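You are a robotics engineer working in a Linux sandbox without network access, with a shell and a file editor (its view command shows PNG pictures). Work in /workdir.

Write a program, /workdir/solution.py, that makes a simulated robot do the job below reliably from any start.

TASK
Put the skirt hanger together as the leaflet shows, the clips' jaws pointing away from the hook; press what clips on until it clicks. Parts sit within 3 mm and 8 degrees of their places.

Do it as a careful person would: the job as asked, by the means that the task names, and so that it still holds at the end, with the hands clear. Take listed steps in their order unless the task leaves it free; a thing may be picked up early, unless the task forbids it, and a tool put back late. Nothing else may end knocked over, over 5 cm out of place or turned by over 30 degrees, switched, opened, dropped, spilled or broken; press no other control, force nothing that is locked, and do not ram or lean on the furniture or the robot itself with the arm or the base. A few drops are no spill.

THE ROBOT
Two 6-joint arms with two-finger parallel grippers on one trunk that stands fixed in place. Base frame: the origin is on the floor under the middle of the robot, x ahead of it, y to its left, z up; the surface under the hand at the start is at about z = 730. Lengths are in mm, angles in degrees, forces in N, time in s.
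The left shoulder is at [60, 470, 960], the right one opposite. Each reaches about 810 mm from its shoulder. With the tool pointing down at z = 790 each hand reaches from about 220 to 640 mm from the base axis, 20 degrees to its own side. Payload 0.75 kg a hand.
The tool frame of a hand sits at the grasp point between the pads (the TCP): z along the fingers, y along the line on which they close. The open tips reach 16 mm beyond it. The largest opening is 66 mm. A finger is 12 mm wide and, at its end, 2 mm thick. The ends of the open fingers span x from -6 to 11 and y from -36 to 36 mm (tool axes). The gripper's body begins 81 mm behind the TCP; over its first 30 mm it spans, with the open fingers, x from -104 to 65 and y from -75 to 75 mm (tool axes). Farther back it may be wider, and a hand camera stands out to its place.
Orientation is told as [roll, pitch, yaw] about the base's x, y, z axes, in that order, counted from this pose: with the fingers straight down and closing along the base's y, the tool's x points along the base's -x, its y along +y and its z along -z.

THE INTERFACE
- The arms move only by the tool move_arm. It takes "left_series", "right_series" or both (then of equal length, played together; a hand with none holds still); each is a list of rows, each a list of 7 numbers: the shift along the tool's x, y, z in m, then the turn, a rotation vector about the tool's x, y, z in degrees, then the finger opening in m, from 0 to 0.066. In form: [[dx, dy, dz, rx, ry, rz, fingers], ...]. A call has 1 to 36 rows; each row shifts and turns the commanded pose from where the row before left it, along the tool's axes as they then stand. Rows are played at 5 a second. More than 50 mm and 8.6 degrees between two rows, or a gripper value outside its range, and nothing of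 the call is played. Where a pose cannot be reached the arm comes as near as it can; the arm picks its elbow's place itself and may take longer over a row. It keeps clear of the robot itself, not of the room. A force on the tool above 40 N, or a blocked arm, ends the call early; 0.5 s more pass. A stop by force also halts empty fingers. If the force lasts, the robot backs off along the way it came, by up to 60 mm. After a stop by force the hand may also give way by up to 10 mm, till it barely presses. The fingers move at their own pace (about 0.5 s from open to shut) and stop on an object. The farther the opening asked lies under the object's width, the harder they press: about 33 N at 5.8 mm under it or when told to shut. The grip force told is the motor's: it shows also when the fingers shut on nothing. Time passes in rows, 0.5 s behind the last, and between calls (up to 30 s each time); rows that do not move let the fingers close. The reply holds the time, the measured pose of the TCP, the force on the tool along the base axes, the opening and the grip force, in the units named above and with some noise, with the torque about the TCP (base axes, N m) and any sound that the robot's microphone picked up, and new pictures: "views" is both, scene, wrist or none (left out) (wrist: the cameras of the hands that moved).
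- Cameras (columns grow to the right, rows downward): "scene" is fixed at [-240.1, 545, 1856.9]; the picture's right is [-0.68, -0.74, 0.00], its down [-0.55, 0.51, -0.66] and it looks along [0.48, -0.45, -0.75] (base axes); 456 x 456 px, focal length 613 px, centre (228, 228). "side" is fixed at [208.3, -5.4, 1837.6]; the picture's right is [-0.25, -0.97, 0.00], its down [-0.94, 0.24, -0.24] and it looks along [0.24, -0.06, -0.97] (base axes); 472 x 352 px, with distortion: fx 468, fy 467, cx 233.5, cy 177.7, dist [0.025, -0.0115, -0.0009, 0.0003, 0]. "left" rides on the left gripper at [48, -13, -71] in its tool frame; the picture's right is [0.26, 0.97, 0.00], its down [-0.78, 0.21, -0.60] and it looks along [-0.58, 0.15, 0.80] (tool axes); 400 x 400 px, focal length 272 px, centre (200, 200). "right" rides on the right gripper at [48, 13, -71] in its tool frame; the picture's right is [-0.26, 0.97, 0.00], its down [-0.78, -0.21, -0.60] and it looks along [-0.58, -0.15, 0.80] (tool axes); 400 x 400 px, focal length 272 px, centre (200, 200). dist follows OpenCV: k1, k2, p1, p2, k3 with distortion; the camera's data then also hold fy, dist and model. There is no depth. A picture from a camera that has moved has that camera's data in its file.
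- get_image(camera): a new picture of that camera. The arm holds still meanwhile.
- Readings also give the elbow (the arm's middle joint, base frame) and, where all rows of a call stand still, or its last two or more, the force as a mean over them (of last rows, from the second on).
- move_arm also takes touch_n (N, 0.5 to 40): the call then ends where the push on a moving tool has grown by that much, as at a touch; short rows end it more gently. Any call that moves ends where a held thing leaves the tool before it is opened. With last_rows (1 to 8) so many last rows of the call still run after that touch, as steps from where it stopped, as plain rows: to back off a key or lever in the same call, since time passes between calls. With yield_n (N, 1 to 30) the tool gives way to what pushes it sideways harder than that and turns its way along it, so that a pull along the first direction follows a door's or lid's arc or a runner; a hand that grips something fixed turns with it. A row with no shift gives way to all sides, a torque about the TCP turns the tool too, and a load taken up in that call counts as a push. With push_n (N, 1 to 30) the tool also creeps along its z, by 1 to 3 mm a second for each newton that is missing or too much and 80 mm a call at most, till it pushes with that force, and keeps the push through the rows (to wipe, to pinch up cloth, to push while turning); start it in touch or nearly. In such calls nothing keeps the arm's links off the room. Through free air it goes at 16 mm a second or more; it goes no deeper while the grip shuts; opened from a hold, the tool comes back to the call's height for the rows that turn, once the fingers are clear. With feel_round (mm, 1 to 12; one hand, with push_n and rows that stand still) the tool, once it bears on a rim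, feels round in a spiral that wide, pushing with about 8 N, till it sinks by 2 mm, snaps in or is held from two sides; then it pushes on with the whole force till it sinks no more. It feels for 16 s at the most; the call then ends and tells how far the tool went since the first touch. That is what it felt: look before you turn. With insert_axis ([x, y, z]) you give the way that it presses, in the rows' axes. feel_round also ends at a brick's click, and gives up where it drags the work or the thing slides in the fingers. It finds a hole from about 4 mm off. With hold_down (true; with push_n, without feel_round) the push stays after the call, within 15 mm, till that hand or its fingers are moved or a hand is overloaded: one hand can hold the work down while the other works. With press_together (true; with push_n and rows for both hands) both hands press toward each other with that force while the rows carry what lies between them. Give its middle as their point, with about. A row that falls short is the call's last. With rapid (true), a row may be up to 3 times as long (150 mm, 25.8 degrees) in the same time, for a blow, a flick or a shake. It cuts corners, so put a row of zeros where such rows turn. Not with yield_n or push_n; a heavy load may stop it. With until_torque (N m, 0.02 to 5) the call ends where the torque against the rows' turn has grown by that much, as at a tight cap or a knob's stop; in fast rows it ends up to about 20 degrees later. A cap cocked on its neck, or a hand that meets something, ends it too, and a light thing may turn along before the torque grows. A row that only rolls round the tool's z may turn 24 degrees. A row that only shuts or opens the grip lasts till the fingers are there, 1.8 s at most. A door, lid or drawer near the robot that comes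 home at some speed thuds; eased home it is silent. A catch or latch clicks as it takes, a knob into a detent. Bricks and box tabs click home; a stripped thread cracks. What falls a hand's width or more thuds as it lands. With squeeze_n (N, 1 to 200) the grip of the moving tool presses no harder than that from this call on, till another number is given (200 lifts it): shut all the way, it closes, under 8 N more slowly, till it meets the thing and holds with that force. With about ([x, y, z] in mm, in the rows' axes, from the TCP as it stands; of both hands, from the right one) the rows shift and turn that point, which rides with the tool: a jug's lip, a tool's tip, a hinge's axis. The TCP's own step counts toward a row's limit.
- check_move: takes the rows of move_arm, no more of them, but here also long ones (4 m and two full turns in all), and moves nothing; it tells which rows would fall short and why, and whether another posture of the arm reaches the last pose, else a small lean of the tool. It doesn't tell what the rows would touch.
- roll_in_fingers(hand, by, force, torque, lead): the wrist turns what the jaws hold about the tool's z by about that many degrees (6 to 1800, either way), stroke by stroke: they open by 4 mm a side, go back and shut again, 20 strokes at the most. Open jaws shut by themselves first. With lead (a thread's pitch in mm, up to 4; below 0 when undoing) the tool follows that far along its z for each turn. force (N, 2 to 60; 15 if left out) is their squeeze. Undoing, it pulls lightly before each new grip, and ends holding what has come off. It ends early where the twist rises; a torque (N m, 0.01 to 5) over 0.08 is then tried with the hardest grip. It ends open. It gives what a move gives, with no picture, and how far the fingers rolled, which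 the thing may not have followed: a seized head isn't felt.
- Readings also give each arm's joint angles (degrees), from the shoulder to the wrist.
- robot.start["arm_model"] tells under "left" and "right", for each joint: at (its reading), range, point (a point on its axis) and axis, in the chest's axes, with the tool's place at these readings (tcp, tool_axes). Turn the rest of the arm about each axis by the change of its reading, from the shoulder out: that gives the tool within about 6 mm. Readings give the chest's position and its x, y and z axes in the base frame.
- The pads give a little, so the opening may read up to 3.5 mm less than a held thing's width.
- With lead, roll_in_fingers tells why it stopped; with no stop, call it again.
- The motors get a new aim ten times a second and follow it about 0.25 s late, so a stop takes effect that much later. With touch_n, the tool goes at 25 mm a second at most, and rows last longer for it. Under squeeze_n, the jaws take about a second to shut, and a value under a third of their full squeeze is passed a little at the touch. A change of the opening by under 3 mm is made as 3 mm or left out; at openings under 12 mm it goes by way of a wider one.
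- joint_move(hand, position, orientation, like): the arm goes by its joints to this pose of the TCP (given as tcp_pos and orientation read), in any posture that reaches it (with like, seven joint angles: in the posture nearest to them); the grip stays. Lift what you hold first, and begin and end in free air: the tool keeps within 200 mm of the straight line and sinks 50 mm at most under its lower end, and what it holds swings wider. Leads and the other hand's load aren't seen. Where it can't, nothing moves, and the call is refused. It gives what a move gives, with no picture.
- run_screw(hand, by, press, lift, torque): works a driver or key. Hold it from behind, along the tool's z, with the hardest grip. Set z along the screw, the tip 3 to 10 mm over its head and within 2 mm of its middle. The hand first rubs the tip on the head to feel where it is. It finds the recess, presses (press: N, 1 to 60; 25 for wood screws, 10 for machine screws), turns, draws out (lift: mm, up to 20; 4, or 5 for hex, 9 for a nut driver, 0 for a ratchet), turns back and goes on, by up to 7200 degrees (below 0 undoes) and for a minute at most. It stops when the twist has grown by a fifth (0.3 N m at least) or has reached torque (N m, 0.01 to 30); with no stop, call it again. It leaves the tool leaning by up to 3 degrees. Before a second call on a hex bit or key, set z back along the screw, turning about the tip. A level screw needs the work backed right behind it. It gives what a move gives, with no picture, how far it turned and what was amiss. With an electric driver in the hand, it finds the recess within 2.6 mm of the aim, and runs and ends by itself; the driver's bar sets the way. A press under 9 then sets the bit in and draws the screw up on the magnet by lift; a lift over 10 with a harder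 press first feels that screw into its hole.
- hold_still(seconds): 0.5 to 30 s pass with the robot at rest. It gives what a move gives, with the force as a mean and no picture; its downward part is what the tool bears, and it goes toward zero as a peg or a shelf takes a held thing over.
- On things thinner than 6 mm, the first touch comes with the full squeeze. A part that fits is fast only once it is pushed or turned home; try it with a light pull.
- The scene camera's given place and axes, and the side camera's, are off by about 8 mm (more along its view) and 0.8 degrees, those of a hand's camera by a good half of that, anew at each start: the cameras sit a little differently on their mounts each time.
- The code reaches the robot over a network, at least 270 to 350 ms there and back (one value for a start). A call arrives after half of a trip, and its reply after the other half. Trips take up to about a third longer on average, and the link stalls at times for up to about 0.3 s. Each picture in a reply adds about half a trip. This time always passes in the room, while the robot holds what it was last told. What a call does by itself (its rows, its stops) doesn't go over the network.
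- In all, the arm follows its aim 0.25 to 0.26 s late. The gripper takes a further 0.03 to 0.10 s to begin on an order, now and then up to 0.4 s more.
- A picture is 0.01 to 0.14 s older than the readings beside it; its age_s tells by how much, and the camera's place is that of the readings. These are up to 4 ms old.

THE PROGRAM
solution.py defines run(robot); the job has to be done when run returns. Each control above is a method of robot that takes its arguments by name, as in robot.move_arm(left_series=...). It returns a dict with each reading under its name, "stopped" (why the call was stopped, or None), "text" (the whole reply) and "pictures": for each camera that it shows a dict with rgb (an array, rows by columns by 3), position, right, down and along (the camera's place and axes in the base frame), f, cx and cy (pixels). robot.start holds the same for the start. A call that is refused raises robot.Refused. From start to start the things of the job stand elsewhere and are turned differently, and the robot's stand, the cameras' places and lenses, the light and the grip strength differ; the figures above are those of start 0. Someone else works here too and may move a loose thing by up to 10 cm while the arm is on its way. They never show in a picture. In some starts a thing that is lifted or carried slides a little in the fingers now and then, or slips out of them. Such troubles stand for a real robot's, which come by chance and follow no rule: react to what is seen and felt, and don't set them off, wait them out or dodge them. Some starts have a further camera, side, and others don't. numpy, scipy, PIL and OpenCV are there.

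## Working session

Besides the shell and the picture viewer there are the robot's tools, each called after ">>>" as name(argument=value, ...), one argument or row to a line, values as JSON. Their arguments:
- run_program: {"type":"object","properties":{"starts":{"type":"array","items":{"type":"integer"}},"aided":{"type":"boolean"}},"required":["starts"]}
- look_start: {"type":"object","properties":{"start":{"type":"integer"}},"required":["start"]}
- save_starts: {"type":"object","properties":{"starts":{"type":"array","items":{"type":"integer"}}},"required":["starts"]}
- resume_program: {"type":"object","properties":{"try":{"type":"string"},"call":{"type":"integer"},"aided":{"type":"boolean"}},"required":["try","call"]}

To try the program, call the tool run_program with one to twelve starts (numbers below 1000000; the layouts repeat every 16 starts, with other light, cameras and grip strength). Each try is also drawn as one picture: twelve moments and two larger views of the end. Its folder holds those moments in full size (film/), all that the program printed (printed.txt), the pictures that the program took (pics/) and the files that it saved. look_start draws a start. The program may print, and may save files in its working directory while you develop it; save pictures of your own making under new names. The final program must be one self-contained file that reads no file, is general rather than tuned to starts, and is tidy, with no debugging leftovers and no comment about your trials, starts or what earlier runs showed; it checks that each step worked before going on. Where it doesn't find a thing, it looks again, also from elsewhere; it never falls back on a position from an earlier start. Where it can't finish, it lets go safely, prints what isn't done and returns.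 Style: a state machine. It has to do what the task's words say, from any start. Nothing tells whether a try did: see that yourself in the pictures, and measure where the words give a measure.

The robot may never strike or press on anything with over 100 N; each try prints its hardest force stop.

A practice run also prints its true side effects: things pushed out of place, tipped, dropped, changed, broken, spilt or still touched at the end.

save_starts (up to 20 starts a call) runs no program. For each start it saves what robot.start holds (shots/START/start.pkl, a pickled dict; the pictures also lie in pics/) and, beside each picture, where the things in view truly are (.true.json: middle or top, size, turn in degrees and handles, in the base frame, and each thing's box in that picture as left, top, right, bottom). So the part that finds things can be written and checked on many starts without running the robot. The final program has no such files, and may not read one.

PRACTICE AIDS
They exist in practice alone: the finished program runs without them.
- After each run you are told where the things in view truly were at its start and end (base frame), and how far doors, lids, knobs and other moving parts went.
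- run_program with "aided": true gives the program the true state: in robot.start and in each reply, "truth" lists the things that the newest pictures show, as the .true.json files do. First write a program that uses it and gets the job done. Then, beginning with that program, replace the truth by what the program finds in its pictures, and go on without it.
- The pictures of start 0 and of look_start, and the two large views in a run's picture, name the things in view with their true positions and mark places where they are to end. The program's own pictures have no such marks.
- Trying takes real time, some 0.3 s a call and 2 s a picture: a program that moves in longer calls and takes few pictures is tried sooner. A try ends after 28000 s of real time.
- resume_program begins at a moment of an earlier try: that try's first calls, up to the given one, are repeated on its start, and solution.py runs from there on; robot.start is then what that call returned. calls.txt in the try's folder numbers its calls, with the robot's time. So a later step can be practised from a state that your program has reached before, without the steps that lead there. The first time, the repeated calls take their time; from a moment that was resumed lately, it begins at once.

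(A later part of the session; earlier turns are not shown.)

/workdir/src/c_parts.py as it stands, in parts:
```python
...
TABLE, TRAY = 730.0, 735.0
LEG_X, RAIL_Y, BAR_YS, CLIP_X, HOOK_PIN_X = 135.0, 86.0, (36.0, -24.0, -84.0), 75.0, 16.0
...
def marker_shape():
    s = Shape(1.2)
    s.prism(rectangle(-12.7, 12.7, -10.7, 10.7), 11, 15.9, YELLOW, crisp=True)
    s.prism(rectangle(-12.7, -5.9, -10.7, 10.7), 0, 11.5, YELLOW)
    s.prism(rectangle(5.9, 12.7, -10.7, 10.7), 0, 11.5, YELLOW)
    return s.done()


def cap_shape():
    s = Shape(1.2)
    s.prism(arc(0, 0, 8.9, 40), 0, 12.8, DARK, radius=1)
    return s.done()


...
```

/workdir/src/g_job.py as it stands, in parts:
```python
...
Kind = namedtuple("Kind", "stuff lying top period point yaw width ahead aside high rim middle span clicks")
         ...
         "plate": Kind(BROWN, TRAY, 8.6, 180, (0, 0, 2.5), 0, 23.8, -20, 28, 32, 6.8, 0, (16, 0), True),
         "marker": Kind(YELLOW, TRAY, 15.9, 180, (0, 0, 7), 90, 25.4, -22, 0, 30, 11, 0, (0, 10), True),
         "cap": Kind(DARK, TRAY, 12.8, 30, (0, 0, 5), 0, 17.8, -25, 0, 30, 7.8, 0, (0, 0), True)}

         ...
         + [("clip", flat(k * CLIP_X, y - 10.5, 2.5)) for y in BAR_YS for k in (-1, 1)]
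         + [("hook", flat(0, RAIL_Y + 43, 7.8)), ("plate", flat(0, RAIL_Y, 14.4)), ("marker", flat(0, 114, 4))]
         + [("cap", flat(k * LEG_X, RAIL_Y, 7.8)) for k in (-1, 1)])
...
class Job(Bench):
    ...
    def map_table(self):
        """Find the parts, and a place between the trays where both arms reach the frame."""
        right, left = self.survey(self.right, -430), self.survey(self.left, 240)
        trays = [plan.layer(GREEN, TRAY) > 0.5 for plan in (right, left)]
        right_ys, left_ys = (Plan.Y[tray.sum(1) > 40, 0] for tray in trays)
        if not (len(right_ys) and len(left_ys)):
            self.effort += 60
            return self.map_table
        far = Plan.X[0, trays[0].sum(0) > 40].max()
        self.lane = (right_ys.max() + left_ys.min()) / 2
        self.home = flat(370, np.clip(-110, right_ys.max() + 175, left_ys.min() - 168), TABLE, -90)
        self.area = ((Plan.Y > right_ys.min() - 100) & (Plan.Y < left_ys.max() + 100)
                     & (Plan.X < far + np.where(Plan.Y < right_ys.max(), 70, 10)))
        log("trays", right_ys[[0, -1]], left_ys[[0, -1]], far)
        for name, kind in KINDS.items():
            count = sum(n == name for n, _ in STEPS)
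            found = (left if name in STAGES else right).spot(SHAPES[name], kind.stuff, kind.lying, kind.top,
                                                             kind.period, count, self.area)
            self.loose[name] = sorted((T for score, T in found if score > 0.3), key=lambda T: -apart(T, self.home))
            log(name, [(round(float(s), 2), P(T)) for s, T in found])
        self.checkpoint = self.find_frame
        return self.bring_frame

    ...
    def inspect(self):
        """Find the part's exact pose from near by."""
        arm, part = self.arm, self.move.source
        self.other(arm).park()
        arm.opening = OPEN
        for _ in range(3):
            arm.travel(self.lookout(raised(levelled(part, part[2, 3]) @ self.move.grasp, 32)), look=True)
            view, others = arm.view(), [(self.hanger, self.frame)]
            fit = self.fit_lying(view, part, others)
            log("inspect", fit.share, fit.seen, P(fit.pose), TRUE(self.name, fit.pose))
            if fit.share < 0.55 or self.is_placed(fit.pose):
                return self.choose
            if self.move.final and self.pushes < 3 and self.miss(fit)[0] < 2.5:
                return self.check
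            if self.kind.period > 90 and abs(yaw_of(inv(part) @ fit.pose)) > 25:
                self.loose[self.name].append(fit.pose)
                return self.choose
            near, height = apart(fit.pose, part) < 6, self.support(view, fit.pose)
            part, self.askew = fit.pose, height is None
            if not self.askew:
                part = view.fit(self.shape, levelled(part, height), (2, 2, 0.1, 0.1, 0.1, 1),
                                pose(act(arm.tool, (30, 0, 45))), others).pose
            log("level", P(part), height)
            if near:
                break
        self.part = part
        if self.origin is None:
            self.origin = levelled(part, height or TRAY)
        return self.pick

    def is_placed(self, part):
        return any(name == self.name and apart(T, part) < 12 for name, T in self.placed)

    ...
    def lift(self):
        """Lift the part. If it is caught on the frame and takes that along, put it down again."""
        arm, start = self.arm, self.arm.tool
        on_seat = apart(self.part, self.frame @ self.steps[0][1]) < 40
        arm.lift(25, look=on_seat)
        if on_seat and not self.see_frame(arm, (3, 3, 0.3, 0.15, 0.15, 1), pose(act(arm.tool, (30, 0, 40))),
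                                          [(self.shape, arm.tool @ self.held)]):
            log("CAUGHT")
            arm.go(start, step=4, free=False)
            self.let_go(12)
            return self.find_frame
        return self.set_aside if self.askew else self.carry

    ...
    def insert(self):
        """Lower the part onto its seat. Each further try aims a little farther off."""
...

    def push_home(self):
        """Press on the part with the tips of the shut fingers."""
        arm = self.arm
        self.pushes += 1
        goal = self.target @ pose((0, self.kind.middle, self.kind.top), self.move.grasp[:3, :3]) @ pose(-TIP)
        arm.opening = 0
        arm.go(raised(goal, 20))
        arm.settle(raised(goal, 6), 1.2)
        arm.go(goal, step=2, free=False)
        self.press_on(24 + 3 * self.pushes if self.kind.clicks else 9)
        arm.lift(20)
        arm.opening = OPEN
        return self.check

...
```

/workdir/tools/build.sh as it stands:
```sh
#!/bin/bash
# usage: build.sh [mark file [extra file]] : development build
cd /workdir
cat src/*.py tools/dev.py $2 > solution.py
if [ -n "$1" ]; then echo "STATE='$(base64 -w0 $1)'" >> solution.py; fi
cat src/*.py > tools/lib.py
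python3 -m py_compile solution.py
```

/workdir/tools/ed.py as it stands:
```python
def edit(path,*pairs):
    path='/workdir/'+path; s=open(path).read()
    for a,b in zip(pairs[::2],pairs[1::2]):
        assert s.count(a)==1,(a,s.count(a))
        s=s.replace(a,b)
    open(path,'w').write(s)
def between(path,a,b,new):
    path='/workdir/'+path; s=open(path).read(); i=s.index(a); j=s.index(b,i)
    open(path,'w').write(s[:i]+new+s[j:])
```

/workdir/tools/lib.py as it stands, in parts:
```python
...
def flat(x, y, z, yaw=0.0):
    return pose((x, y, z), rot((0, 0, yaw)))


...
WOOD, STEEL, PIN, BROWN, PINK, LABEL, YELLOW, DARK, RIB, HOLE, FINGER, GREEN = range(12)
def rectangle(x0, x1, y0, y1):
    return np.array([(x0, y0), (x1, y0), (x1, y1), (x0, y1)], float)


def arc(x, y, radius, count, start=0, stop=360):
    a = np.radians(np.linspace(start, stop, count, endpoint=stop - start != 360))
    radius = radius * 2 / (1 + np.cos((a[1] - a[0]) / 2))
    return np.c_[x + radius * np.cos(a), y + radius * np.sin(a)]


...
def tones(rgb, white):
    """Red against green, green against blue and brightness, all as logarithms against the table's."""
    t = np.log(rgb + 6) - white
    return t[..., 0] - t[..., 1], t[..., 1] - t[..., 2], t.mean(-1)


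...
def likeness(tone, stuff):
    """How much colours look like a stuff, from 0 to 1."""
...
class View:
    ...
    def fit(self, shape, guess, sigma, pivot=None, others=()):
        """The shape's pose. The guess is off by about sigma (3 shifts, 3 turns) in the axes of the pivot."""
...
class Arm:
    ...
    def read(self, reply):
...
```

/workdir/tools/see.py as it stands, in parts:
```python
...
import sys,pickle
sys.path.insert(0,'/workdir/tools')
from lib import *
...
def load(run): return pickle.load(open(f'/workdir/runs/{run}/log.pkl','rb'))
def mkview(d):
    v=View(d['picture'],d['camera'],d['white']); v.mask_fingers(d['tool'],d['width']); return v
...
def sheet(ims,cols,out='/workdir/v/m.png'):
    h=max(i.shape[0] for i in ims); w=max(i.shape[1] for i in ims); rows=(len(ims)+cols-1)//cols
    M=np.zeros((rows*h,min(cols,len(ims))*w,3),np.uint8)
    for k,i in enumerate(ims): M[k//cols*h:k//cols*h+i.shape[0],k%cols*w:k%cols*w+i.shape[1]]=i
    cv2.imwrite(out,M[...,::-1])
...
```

View /workdir/v/m.png

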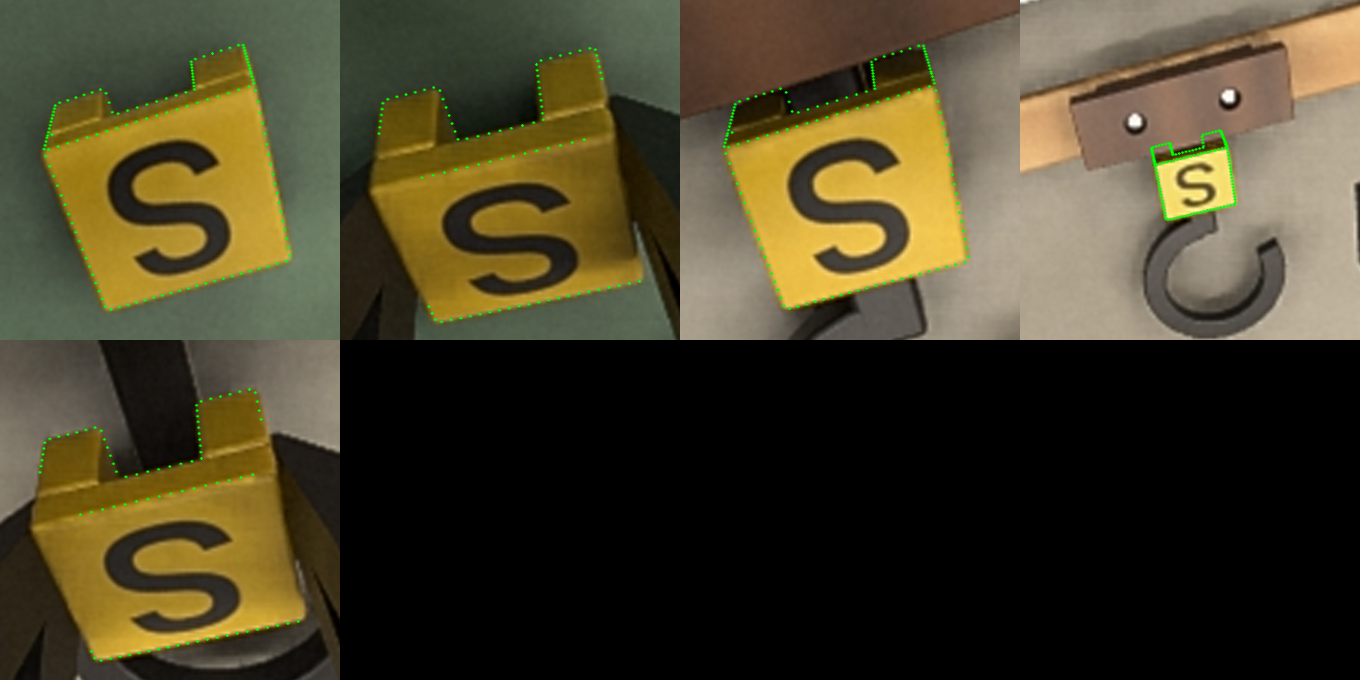

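```bash
cd /workdir; cat > /tmp/e.py <<'E'
import sys; sys.path.insert(0,'/workdir/tools')
from ed import *
edit('src/c_parts.py','''rectangle(-12.7, 12.7, -10.7, 10.7), 11, 15.9, YELLOW''','''rectangle(-12.85, 12.85, -10.9, 10.9), 11.8, 16.8, YELLOW''',
'''rectangle(-12.7, -5.9, -10.7, 10.7), 0, 11.5''','''rectangle(-12.85, -5.9, -10.9, 10.9), 0, 12.3''',
'''rectangle(5.9, 12.7, -10.7, 10.7), 0, 11.5''','''rectangle(5.9, 12.85, -10.9, 10.9), 0, 12.3''',
'arc(0, 0, 8.9, 40), 0, 12.8','arc(0, 0, 10.85, 40), 0, 14')
edit('src/g_job.py','Kind(YELLOW, TRAY, 15.9, 180, (0, 0, 7), 90, 25.4, -22, 0, 30, 11,','Kind(YELLOW, TRAY, 16.8, 180, (0, 0, 7), 90, 25.7, -22, 0, 30, 11.8,',
'Kind(DARK, TRAY, 12.8, 30, (0, 0, 5), 0, 17.8,','Kind(DARK, TRAY, 14, 30, (0, 0, 4), 0, 21.7,',
'("plate", flat(0, RAIL_Y, 14.4)), ("marker", flat(0, 114, 4))','("plate", flat(0, RAIL_Y, 16)), ("marker", flat(0, 114, 4.2))')
E
python3 /tmp/e.py; python3 - <<'E'
import sys,json,glob; sys.path.insert(0,'/workdir/tools')
from see import *
ims=[]
for s in range(16):
    t=json.load(open(glob.glob(f'/workdir/shots/{s}/pics/*scene*.true.json')[0])); t=t['things'] if isinstance(t,dict) else t
    print(s,[(x['name'][-6:],x['centre'][:2],x['yaw'],x['foot_top_z'][0]) for x in t if x['name'] in('size marker','corner cap','hanger hook','head plate','hanger frame')])
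for run in ('024_start0','024_start2','024_start3','024_start8'):
    calls,DATA,V,F=load(run)
    best=None
    for d in V:
        v=mkview(d); y=likeness(tones(v.rgb,v.white),YELLOW)>.8
        n,lab,st,c=cv2.connectedComponentsWithStats(y.astype(np.uint8))
        for k in range(1,n):
            if 300<st[k,4]<4000 and .7<st[k,2]/st[k,3]<1.4 and (best is None or st[k,4]>best[0]) and 30<c[k,0]<370 and 30<c[k,1]<370: best=(st[k,4],d,c[k].astype(int))
    if best: _,d,c=best; ims.append(cv2.resize(d['picture']['rgb'][c[1]-30:c[1]+30,c[0]-30:c[0]+30],None,fx=4,fy=4,interpolation=cv2.INTER_CUBIC))
sheet(ims,4)
E
```

```text
0 [(' frame', [410.0, -50.0], -90.0, 730.0), ('r hook', [534.0, -340.0], -90.0, 742.0), (' plate', [472.0, -455.0], -90.0, 735.0), ('marker', [523.0, -455.0], -90.0, 735.0), ('er cap', [575.0, -425.0], 0.0, 735.0)]
1 [(' frame', [434.0, -60.0], -20.0, 730.0), ('r hook', [534.0, -336.0], -86.0, 742.0), (' plate', [480.0, -455.0], -86.0, 735.0), ('marker', [531.0, -452.0], -86.0, 735.0), ('er cap', [580.0, -419.0], 4.0, 735.0)]
2 [(' frame', [418.0, -64.0], -132.0, 730.0), ('r hook', [534.0, -340.0], -90.0, 742.0), (' plate', [472.0, -455.0], -90.0, 735.0), ('marker', [523.0, -455.0], -90.0, 735.0), ('er cap', [563.0, -462.0], -109.0, 735.0)]
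3 [(' frame', [399.0, -101.0], -87.0, 730.0), ('r hook', [534.0, -340.0], -90.0, 742.0), (' plate', [472.0, -455.0], -90.0, 735.0), ('marker', [523.0, -455.0], -90.0, 735.0), ('er cap', [575.0, -425.0], 0.0, 735.0)]
4 [(' frame', [500.0, -30.0], 92.0, 730.0), ('r hook', [535.0, -350.0], -85.0, 742.0), (' plate', [483.0, -471.0], -85.0, 735.0), ('marker', [534.0, -466.0], -85.0, 735.0), ('er cap', [568.0, -429.0], 26.0, 735.0)]
5 [(' frame', [443.0, -58.0], -34.0, 730.0), ('r hook', [530.0, -343.0], -90.0, 742.0), (' plate', [466.0, -457.0], -90.0, 735.0), ('marker', [517.0, -458.0], -90.0, 735.0), ('er cap', [570.0, -428.0], 0.0, 735.0)]
6 [(' frame', [353.0, -116.0], -81.0, 730.0), ('r hook', [484.0, -390.0], -90.0, 742.0), (' plate', [422.0, -505.0], -90.0, 735.0), ('marker', [473.0, -505.0], -90.0, 735.0), ('er cap', [525.0, -475.0], 0.0, 735.0)]
7 [(' frame', [511.0, -78.0], 97.0, 730.0), ('r hook', [534.0, -340.0], -90.0, 742.0), (' plate', [472.0, -455.0], -90.0, 735.0), ('marker', [523.0, -455.0], -90.0, 735.0), ('er cap', [637.0, -506.0], 12.0, 730.0)]
8 [(' frame', [399.0, -151.0], 169.0, 730.0), ('r hook', [484.0, -440.0], -90.0, 742.0), (' plate', [422.0, -555.0], -90.0, 735.0), ('marker', [473.0, -555.0], -90.0, 735.0), ('er cap', [525.0, -525.0], 0.0, 735.0)]
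9 [(' frame', [408.0, -63.0], -98.0, 730.0), ('r hook', [534.0, -340.0], -90.0, 742.0), (' plate', [472.0, -455.0], -90.0, 735.0), ('marker', [523.0, -455.0], -90.0, 735.0), ('er cap', [595.0, -415.0], 112.0, 735.0)]
10 [(' frame', [390.0, -46.0], -40.0, 730.0), ('r hook', [483.0, -345.0], -90.0, 742.0), (' plate', [420.0, -459.0], -90.0, 735.0), ('marker', [471.0, -460.0], -90.0, 735.0), ('er cap', [523.0, -430.0], 0.0, 735.0)]
11 [(' frame', [437.0, -6.0], -174.0, 730.0), ('r hook', [534.0, -340.0], -90.0, 742.0), (' plate', [472.0, -455.0], -90.0, 735.0), ('marker', [523.0, -455.0], -90.0, 735.0), ('er cap', [575.0, -425.0], 0.0, 735.0)]
12 [(' frame', [435.0, -35.0], -147.0, 730.0), ('r hook', [534.0, -340.0], -90.0, 742.0), (' plate', [472.0, -455.0], -90.0, 735.0), ('marker', [523.0, -455.0], -90.0, 735.0), ('er cap', [550.0, -412.0], 99.0, 735.0)]
13 [(' frame', [457.0, -85.0], -13.0, 730.0), ('r hook', [539.0, -346.0], -93.0, 742.0), (' plate', [471.0, -458.0], -93.0, 735.0), ('marker', [522.0, -461.0], -93.0, 735.0), ('er cap', [590.0, -427.0], -13.0, 735.0)]
14 [(' frame', [412.0, -111.0], -98.0, 730.0), ('r hook', [534.0, -390.0], -90.0, 742.0), (' plate', [472.0, -505.0], -90.0, 735.0), ('marker', [523.0, -505.0], -90.0, 735.0), ('er cap', [579.0, -511.0], -86.0, 735.0)]
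15 [(' frame', [411.0, -73.0], -91.0, 730.0), ('r hook', [534.0, -340.0], -90.0, 742.0), (' plate', [472.0, -455.0], -90.0, 735.0), ('marker', [523.0, -455.0], -90.0, 735.0), ('er cap', [575.0, -425.0], 0.0, 735.0)]
```

View /workdir/v/m.png

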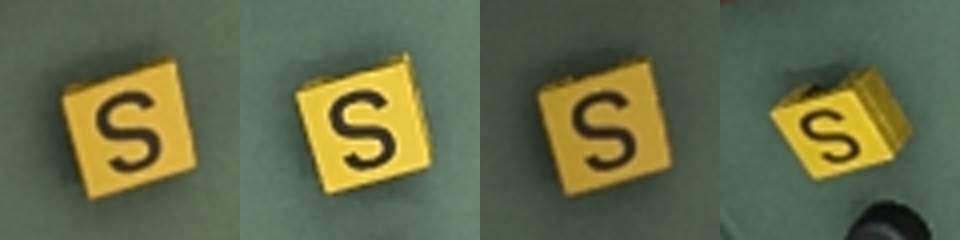

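```bash
cd /workdir; tools/build.sh runs/029_start0/mark_14.pkl; grep -E "^ *46[2-4]" runs/029_start0/calls.txt | cut -c1-120
```

```text
462 995.4 s move_arm
463 996.8 s move_arm
464 1002.9 s move_arm
```

>>> resume_program(
  try="029_start0",
  call=463,
  aided=true,
)

```text
start 0: the program ran to its end; ended at 1084 s after 41 calls; force stops 0; side effects: none; picture: runs/030_start0/film.png
truly, at the start (base frame, mm): hanger frame middle [410.0, -50.0, 741.0], turned -90.0 degrees; clip bar middle [450.0, 180.0, 748.0], turned 0.0 degrees; clip bar middle [450.0, 223.0, 748.0], turned 0.0 degrees; clip bar middle [450.0, 266.0, 748.0], turned 0.0 degrees; side strip middle [450.0, 310.0, 747.0], turned -90.0 degrees; side strip middle [450.0, 356.0, 747.0], turned -90.0 degrees; skirt clip middle [335.0, -321.0, 745.0], turned -86.0 degrees; skirt clip middle [335.0, -394.0, 745.0], turned -95.0 degrees; skirt clip middle [335.0, -470.0, 745.0], turned -88.0 degrees; skirt clip middle [413.0, -321.0, 745.0], turned -86.0 degrees; skirt clip middle [413.0, -394.0, 745.0], turned -95.0 degrees; skirt clip middle [413.0, -470.0, 745.0], turned -88.0 degrees; hanger hook middle [534.0, -340.0, 746.0], turned -90.0 degrees; head plate middle [472.0, -455.0, 739.0], turned -90.0 degrees; size marker middle [523.0, -455.0, 743.0], turned -90.0 degrees; corner cap middle [575.0, -425.0, 742.0], turned 0.0 degrees
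truly, at the end (base frame, mm): hanger frame middle [396.0, -95.0, 741.0], turned -90.0 degrees; clip bar middle [431.0, -96.0, 743.0], turned 90.0 degrees; clip bar middle [371.0, -96.0, 743.0], turned 90.0 degrees; clip bar middle [311.0, -95.0, 743.0], turned 90.0 degrees; side strip middle [371.0, -230.0, 749.0], turned 89.0 degrees; side strip middle [373.0, 40.0, 749.0], turned -90.0 degrees; skirt clip middle [421.0, -170.0, 743.0], turned -91.0 degrees; skirt clip middle [361.0, -170.0, 743.0], turned -91.0 degrees; skirt clip middle [301.0, -170.0, 743.0], turned -91.0 degrees; skirt clip middle [422.0, -21.0, 743.0], turned -90.0 degrees; skirt clip middle [362.0, -20.0, 743.0], turned -90.0 degrees; skirt clip middle [302.0, -19.0, 743.0], turned -92.0 degrees; hanger hook middle [526.0, -96.0, 742.0], turned -90.0 degrees; head plate middle [482.0, -96.0, 751.0], turned -91.0 degrees; size marker middle [510.0, -96.0, 744.0], turned -91.0 degrees; corner cap middle [483.0, 39.0, 745.0], turned 92.0 degrees
The hanger is assembled.
```

```bash
cd /workdir; cat runs/030_start0/out.txt | cut -c1-170; python3 tools/see.py 030_start0 0 50 0.8 5
```

```text
#0 STATE choose cap
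#0 move right 35.3 (570.0 -414.0 735.0 y-30.0 t0.0) (-5.1 0.0 19.3 y0.0 t148.0) True
#0 STATE inspect cap
#1 inspect 1.0 63.54 (571.8 -417.4 735.1 y-30.5 t0.2) true(575 -425 735 y0 t0)
#1 level (571.8 -417.4 735.0 y-30.6 t0.0) 735.0
#1 STATE pick cap
#8 at [-1.14 -1.18 -0.74  0.44 -0.15  0.17] [ 0.  -1.6  6. ] 36.7
#9 grip 20.7 [ 0.9 -0.1  5.7]
#9 appears [-0.19 -0.16 -1.6   0.02 -1.02 -0.03] 1.0
#9 STATE lift cap
#10 STATE carry cap
#11 held 0.88 34.25 [-0.01  0.07 -0.45 -0.01  0.06  0.02] 20.7
#11 see frame right 225.09 0.72 [ 0.89 -1.08  0.25 -0.62 -0.19 -0.08]
#11 see frame right 120.56 0.76 [ 0.87  0.67 -0.49  0.27  0.06  0.4 ]
#11 STATE insert cap
#14 hover [ 0.29  0.76 10.45  0.04  0.    0.24] bias(-1.7 1.6 -2.7 y-32.8)
#15 probe [ 1.34 -0.7   3.46 -0.32 -0.28  0.05] [-3.8 -5.1  2.5]
#16 down [ 0.67 -0.36 -0.5   0.01 -0.27 -0.15] [-3.4 -3.6  2.8]
#16 IN cap 0
#16 STATE press cap
#17 press [-0.08 -0.54 -1.54 -0.32  0.01  0.25] [-3.2 -2.5  8.8]
#18      t=1034.8 move_arm   {'heard': 'snap'}
#18 press [-0.69 -0.51 -2.11 -0.15  0.4   0.29] [ 0.  -0.7 14.4]
#21 STATE check cap
#22 see frame right 125.08 0.78 [-0.67  0.19 -0.13 -0.12  0.05 -0.15]
#22 CHECK cap 1.0 [-0.4  -0.37 -1.27 -0.11  0.14  0.67] true(483 40 738 y92 t0)
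#22 MARK 15 t= 1040.5 cpu 1
#22 STATE choose cap
#22 move right 5.6 (632.0 -472.0 735.0 y150.0 t0.0) (3.8 0.0 19.7 y0.0 t180.0) True
#22 STATE inspect cap
#23 inspect 0.86 57.71 (639.2 -472.6 731.2 y149.9 t0.1) true(483 40 738 y92 t0)
#23 level (639.2 -472.2 730.0 y150.0 t0.0) 730.0
#24 inspect 0.96 59.43 (639.5 -472.4 730.8 y149.9 t0.2) true(483 40 738 y92 t0)
#24 level (639.3 -472.2 730.0 y149.8 t0.0) 730.0
#24 STATE pick cap
#27 at [ 0.63 -0.35 -1.34  0.12  0.1  -0.1 ] [-4.3 -0.2  3.5] 36.7
#28 grip 20.9 [7.2 0.7 5.3]
#28 appears [-0.32 -0.24  0.15 -0.03 -0.48  0.01] 0.56
#28 STATE lift cap
#29 STATE carry cap
#30 held 1.0 39.13 [ 0.21  0.04 -0.81  0.01  0.18 -0.01] 20.9
#30 see frame right 200.71 0.71 [ 0.66 -0.01  0.64  0.09  0.02  0.01]
#30 see frame right 176.82 0.69 [-0.09  0.3  -0.52  0.03 -0.08 -0.07]
#30 STATE insert cap
#33 hover [ 0.12  0.14 11.4  -0.1   0.01 -0.01] bias(269.8 -0.2 10.9 y-62.0)
#34 probe [-2.63  0.11 -0.24 -0.03  0.61 -0.05] [-3.9 -1.8  2.2]
#35 down [-0.45  0.01 -0.21 -0.06  0.02 -0.28] [-4.9 -2.8  6. ]
#35 IN cap 0
#35 STATE press cap
#36      t=1075.1 move_arm   {'heard': 'snap'}
#36 press [-0.54 -0.18 -1.62 -0.07  0.03 -0.49] [-1.6 -1.3 10.8]
#39 STATE check cap
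#40 see frame right 174.85 0.74 [-0.14 -0.32  0.91  0.28  0.34 -0.42]
#40 CHECK cap 1.0 [ 0.27 -0.11 -1.35 -0.11 -0.02 -0.04] true(483 39 738 y92 t0)
#40 MARK 16 t= 1080.9 cpu 2
#40 STATE choose 
#40 STATE finish 
#41 END 16 t= 1084.2 cpu 2
9 views
```

View /workdir/runs/030_start0/film.png

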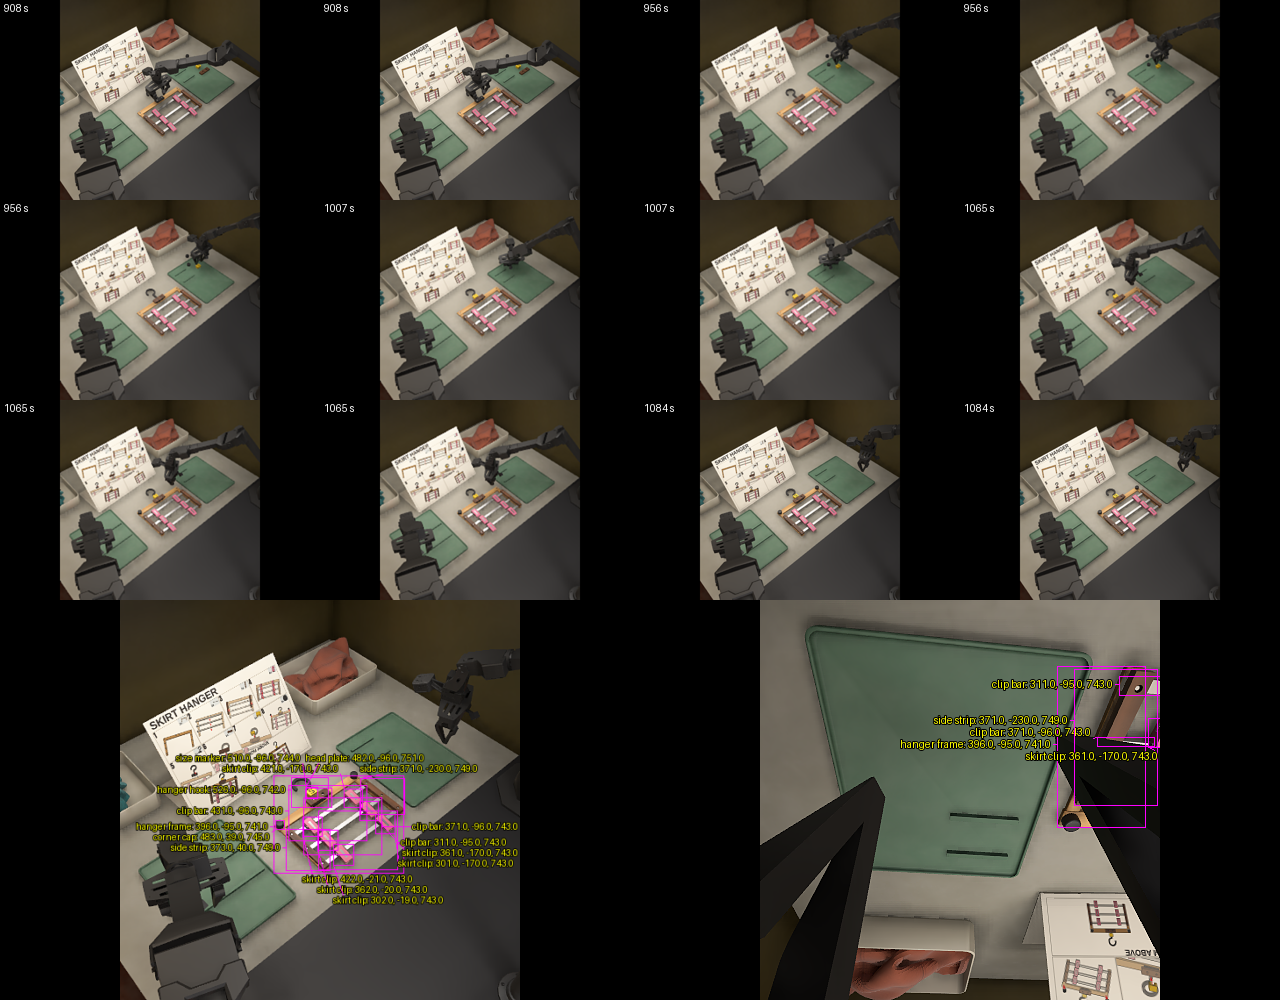

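```bash
cd /workdir; ls runs/030_start0 | head -30; ls runs/030_start0/film
cat > /tmp/e.py <<'E'
import sys; sys.path.insert(0,'/workdir/tools')
from ed import *
edit('src/g_job.py','if fit.share < 0.55 or self.is_placed(fit.pose):','if fit.share < 0.55 or fit.seen < 30 or self.is_placed(fit.pose):')
E
python3 /tmp/e.py
cat > tools/sum.py <<'E'
"""sum.py RUNPREFIX: one compact line per start"""
import sys,glob,re
for r in sorted(glob.glob('/workdir/runs/%s*'%sys.argv[1]),key=lambda r:int(r.split('start')[1])):
    try: L=open(r+'/out.txt').read().split('\n')
    except OSError: print(r,'no out'); continue
    o=[];last=0;ev=[]
    for l in L:
        m=re.match(r'#(\d+) (.*)',l)
        if not m:
            if 'Error' in l: ev.append(l[:80])
            continue
        n,t=int(m[1]),m[2]
        if t.startswith('MARK'):
            o.append('%s:%d%s'%(t.split()[1][:2],n-last,'['+' '.join(ev)+']' if ev else '')); last=n; ev=[]
        elif t.startswith('END'): o.append('|| %s %s'%(' '.join(ev),'#%d '%n+t))
        elif t.startswith('IN '):
            k=int(t.split()[2])
            if k: ev.append('t%d'%k)
        elif t.startswith('STATE'):
            s=t.split()[1]
            if s in('search','find_frame','push_home','set_aside','give_up'): ev.append({'search':'s','find_frame':'ff','push_home':'ph','set_aside':'aside','give_up':'GIVEUP'}[s])
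        elif 'STOP' in t: ev.append('STOP@%d'%n)
        elif 'thud' in t: ev.append('thud@%d'%n)
        elif t.split()[0] in('DROPPED','SETBACK','WIDTH','FLIPPED','CAUGHT','UNSEEN','REFUSED'): ev.append(t.split()[0][:5]+'@%d'%n)
    s=' '.join(o)
    s=re.sub(r'\b(s|ph|ff)(?: \1\b)+',lambda m:'%s*%d'%(m[1],len(m[0].split())),s)
    print(r.split('/')[-1],s)
E
python3 tools/sum.py 030; tools/build.sh
```

```text
calls.txt
film
film.png
log.pkl
mark_15.pkl
mark_16.pkl
out.txt
pics
printed.txt
solution.py
00_908s.png
01_908s.png
02_956s.png
03_956s.png
04_956s.png
05_1007s.png
06_1007s.png
07_1065s.png
08_1065s.png
09_1065s.png
10_1084s.png
11_1084s.png
030_start0 15:22 16:18 ||  #41 END 16 t= 1084.2 cpu 2
```

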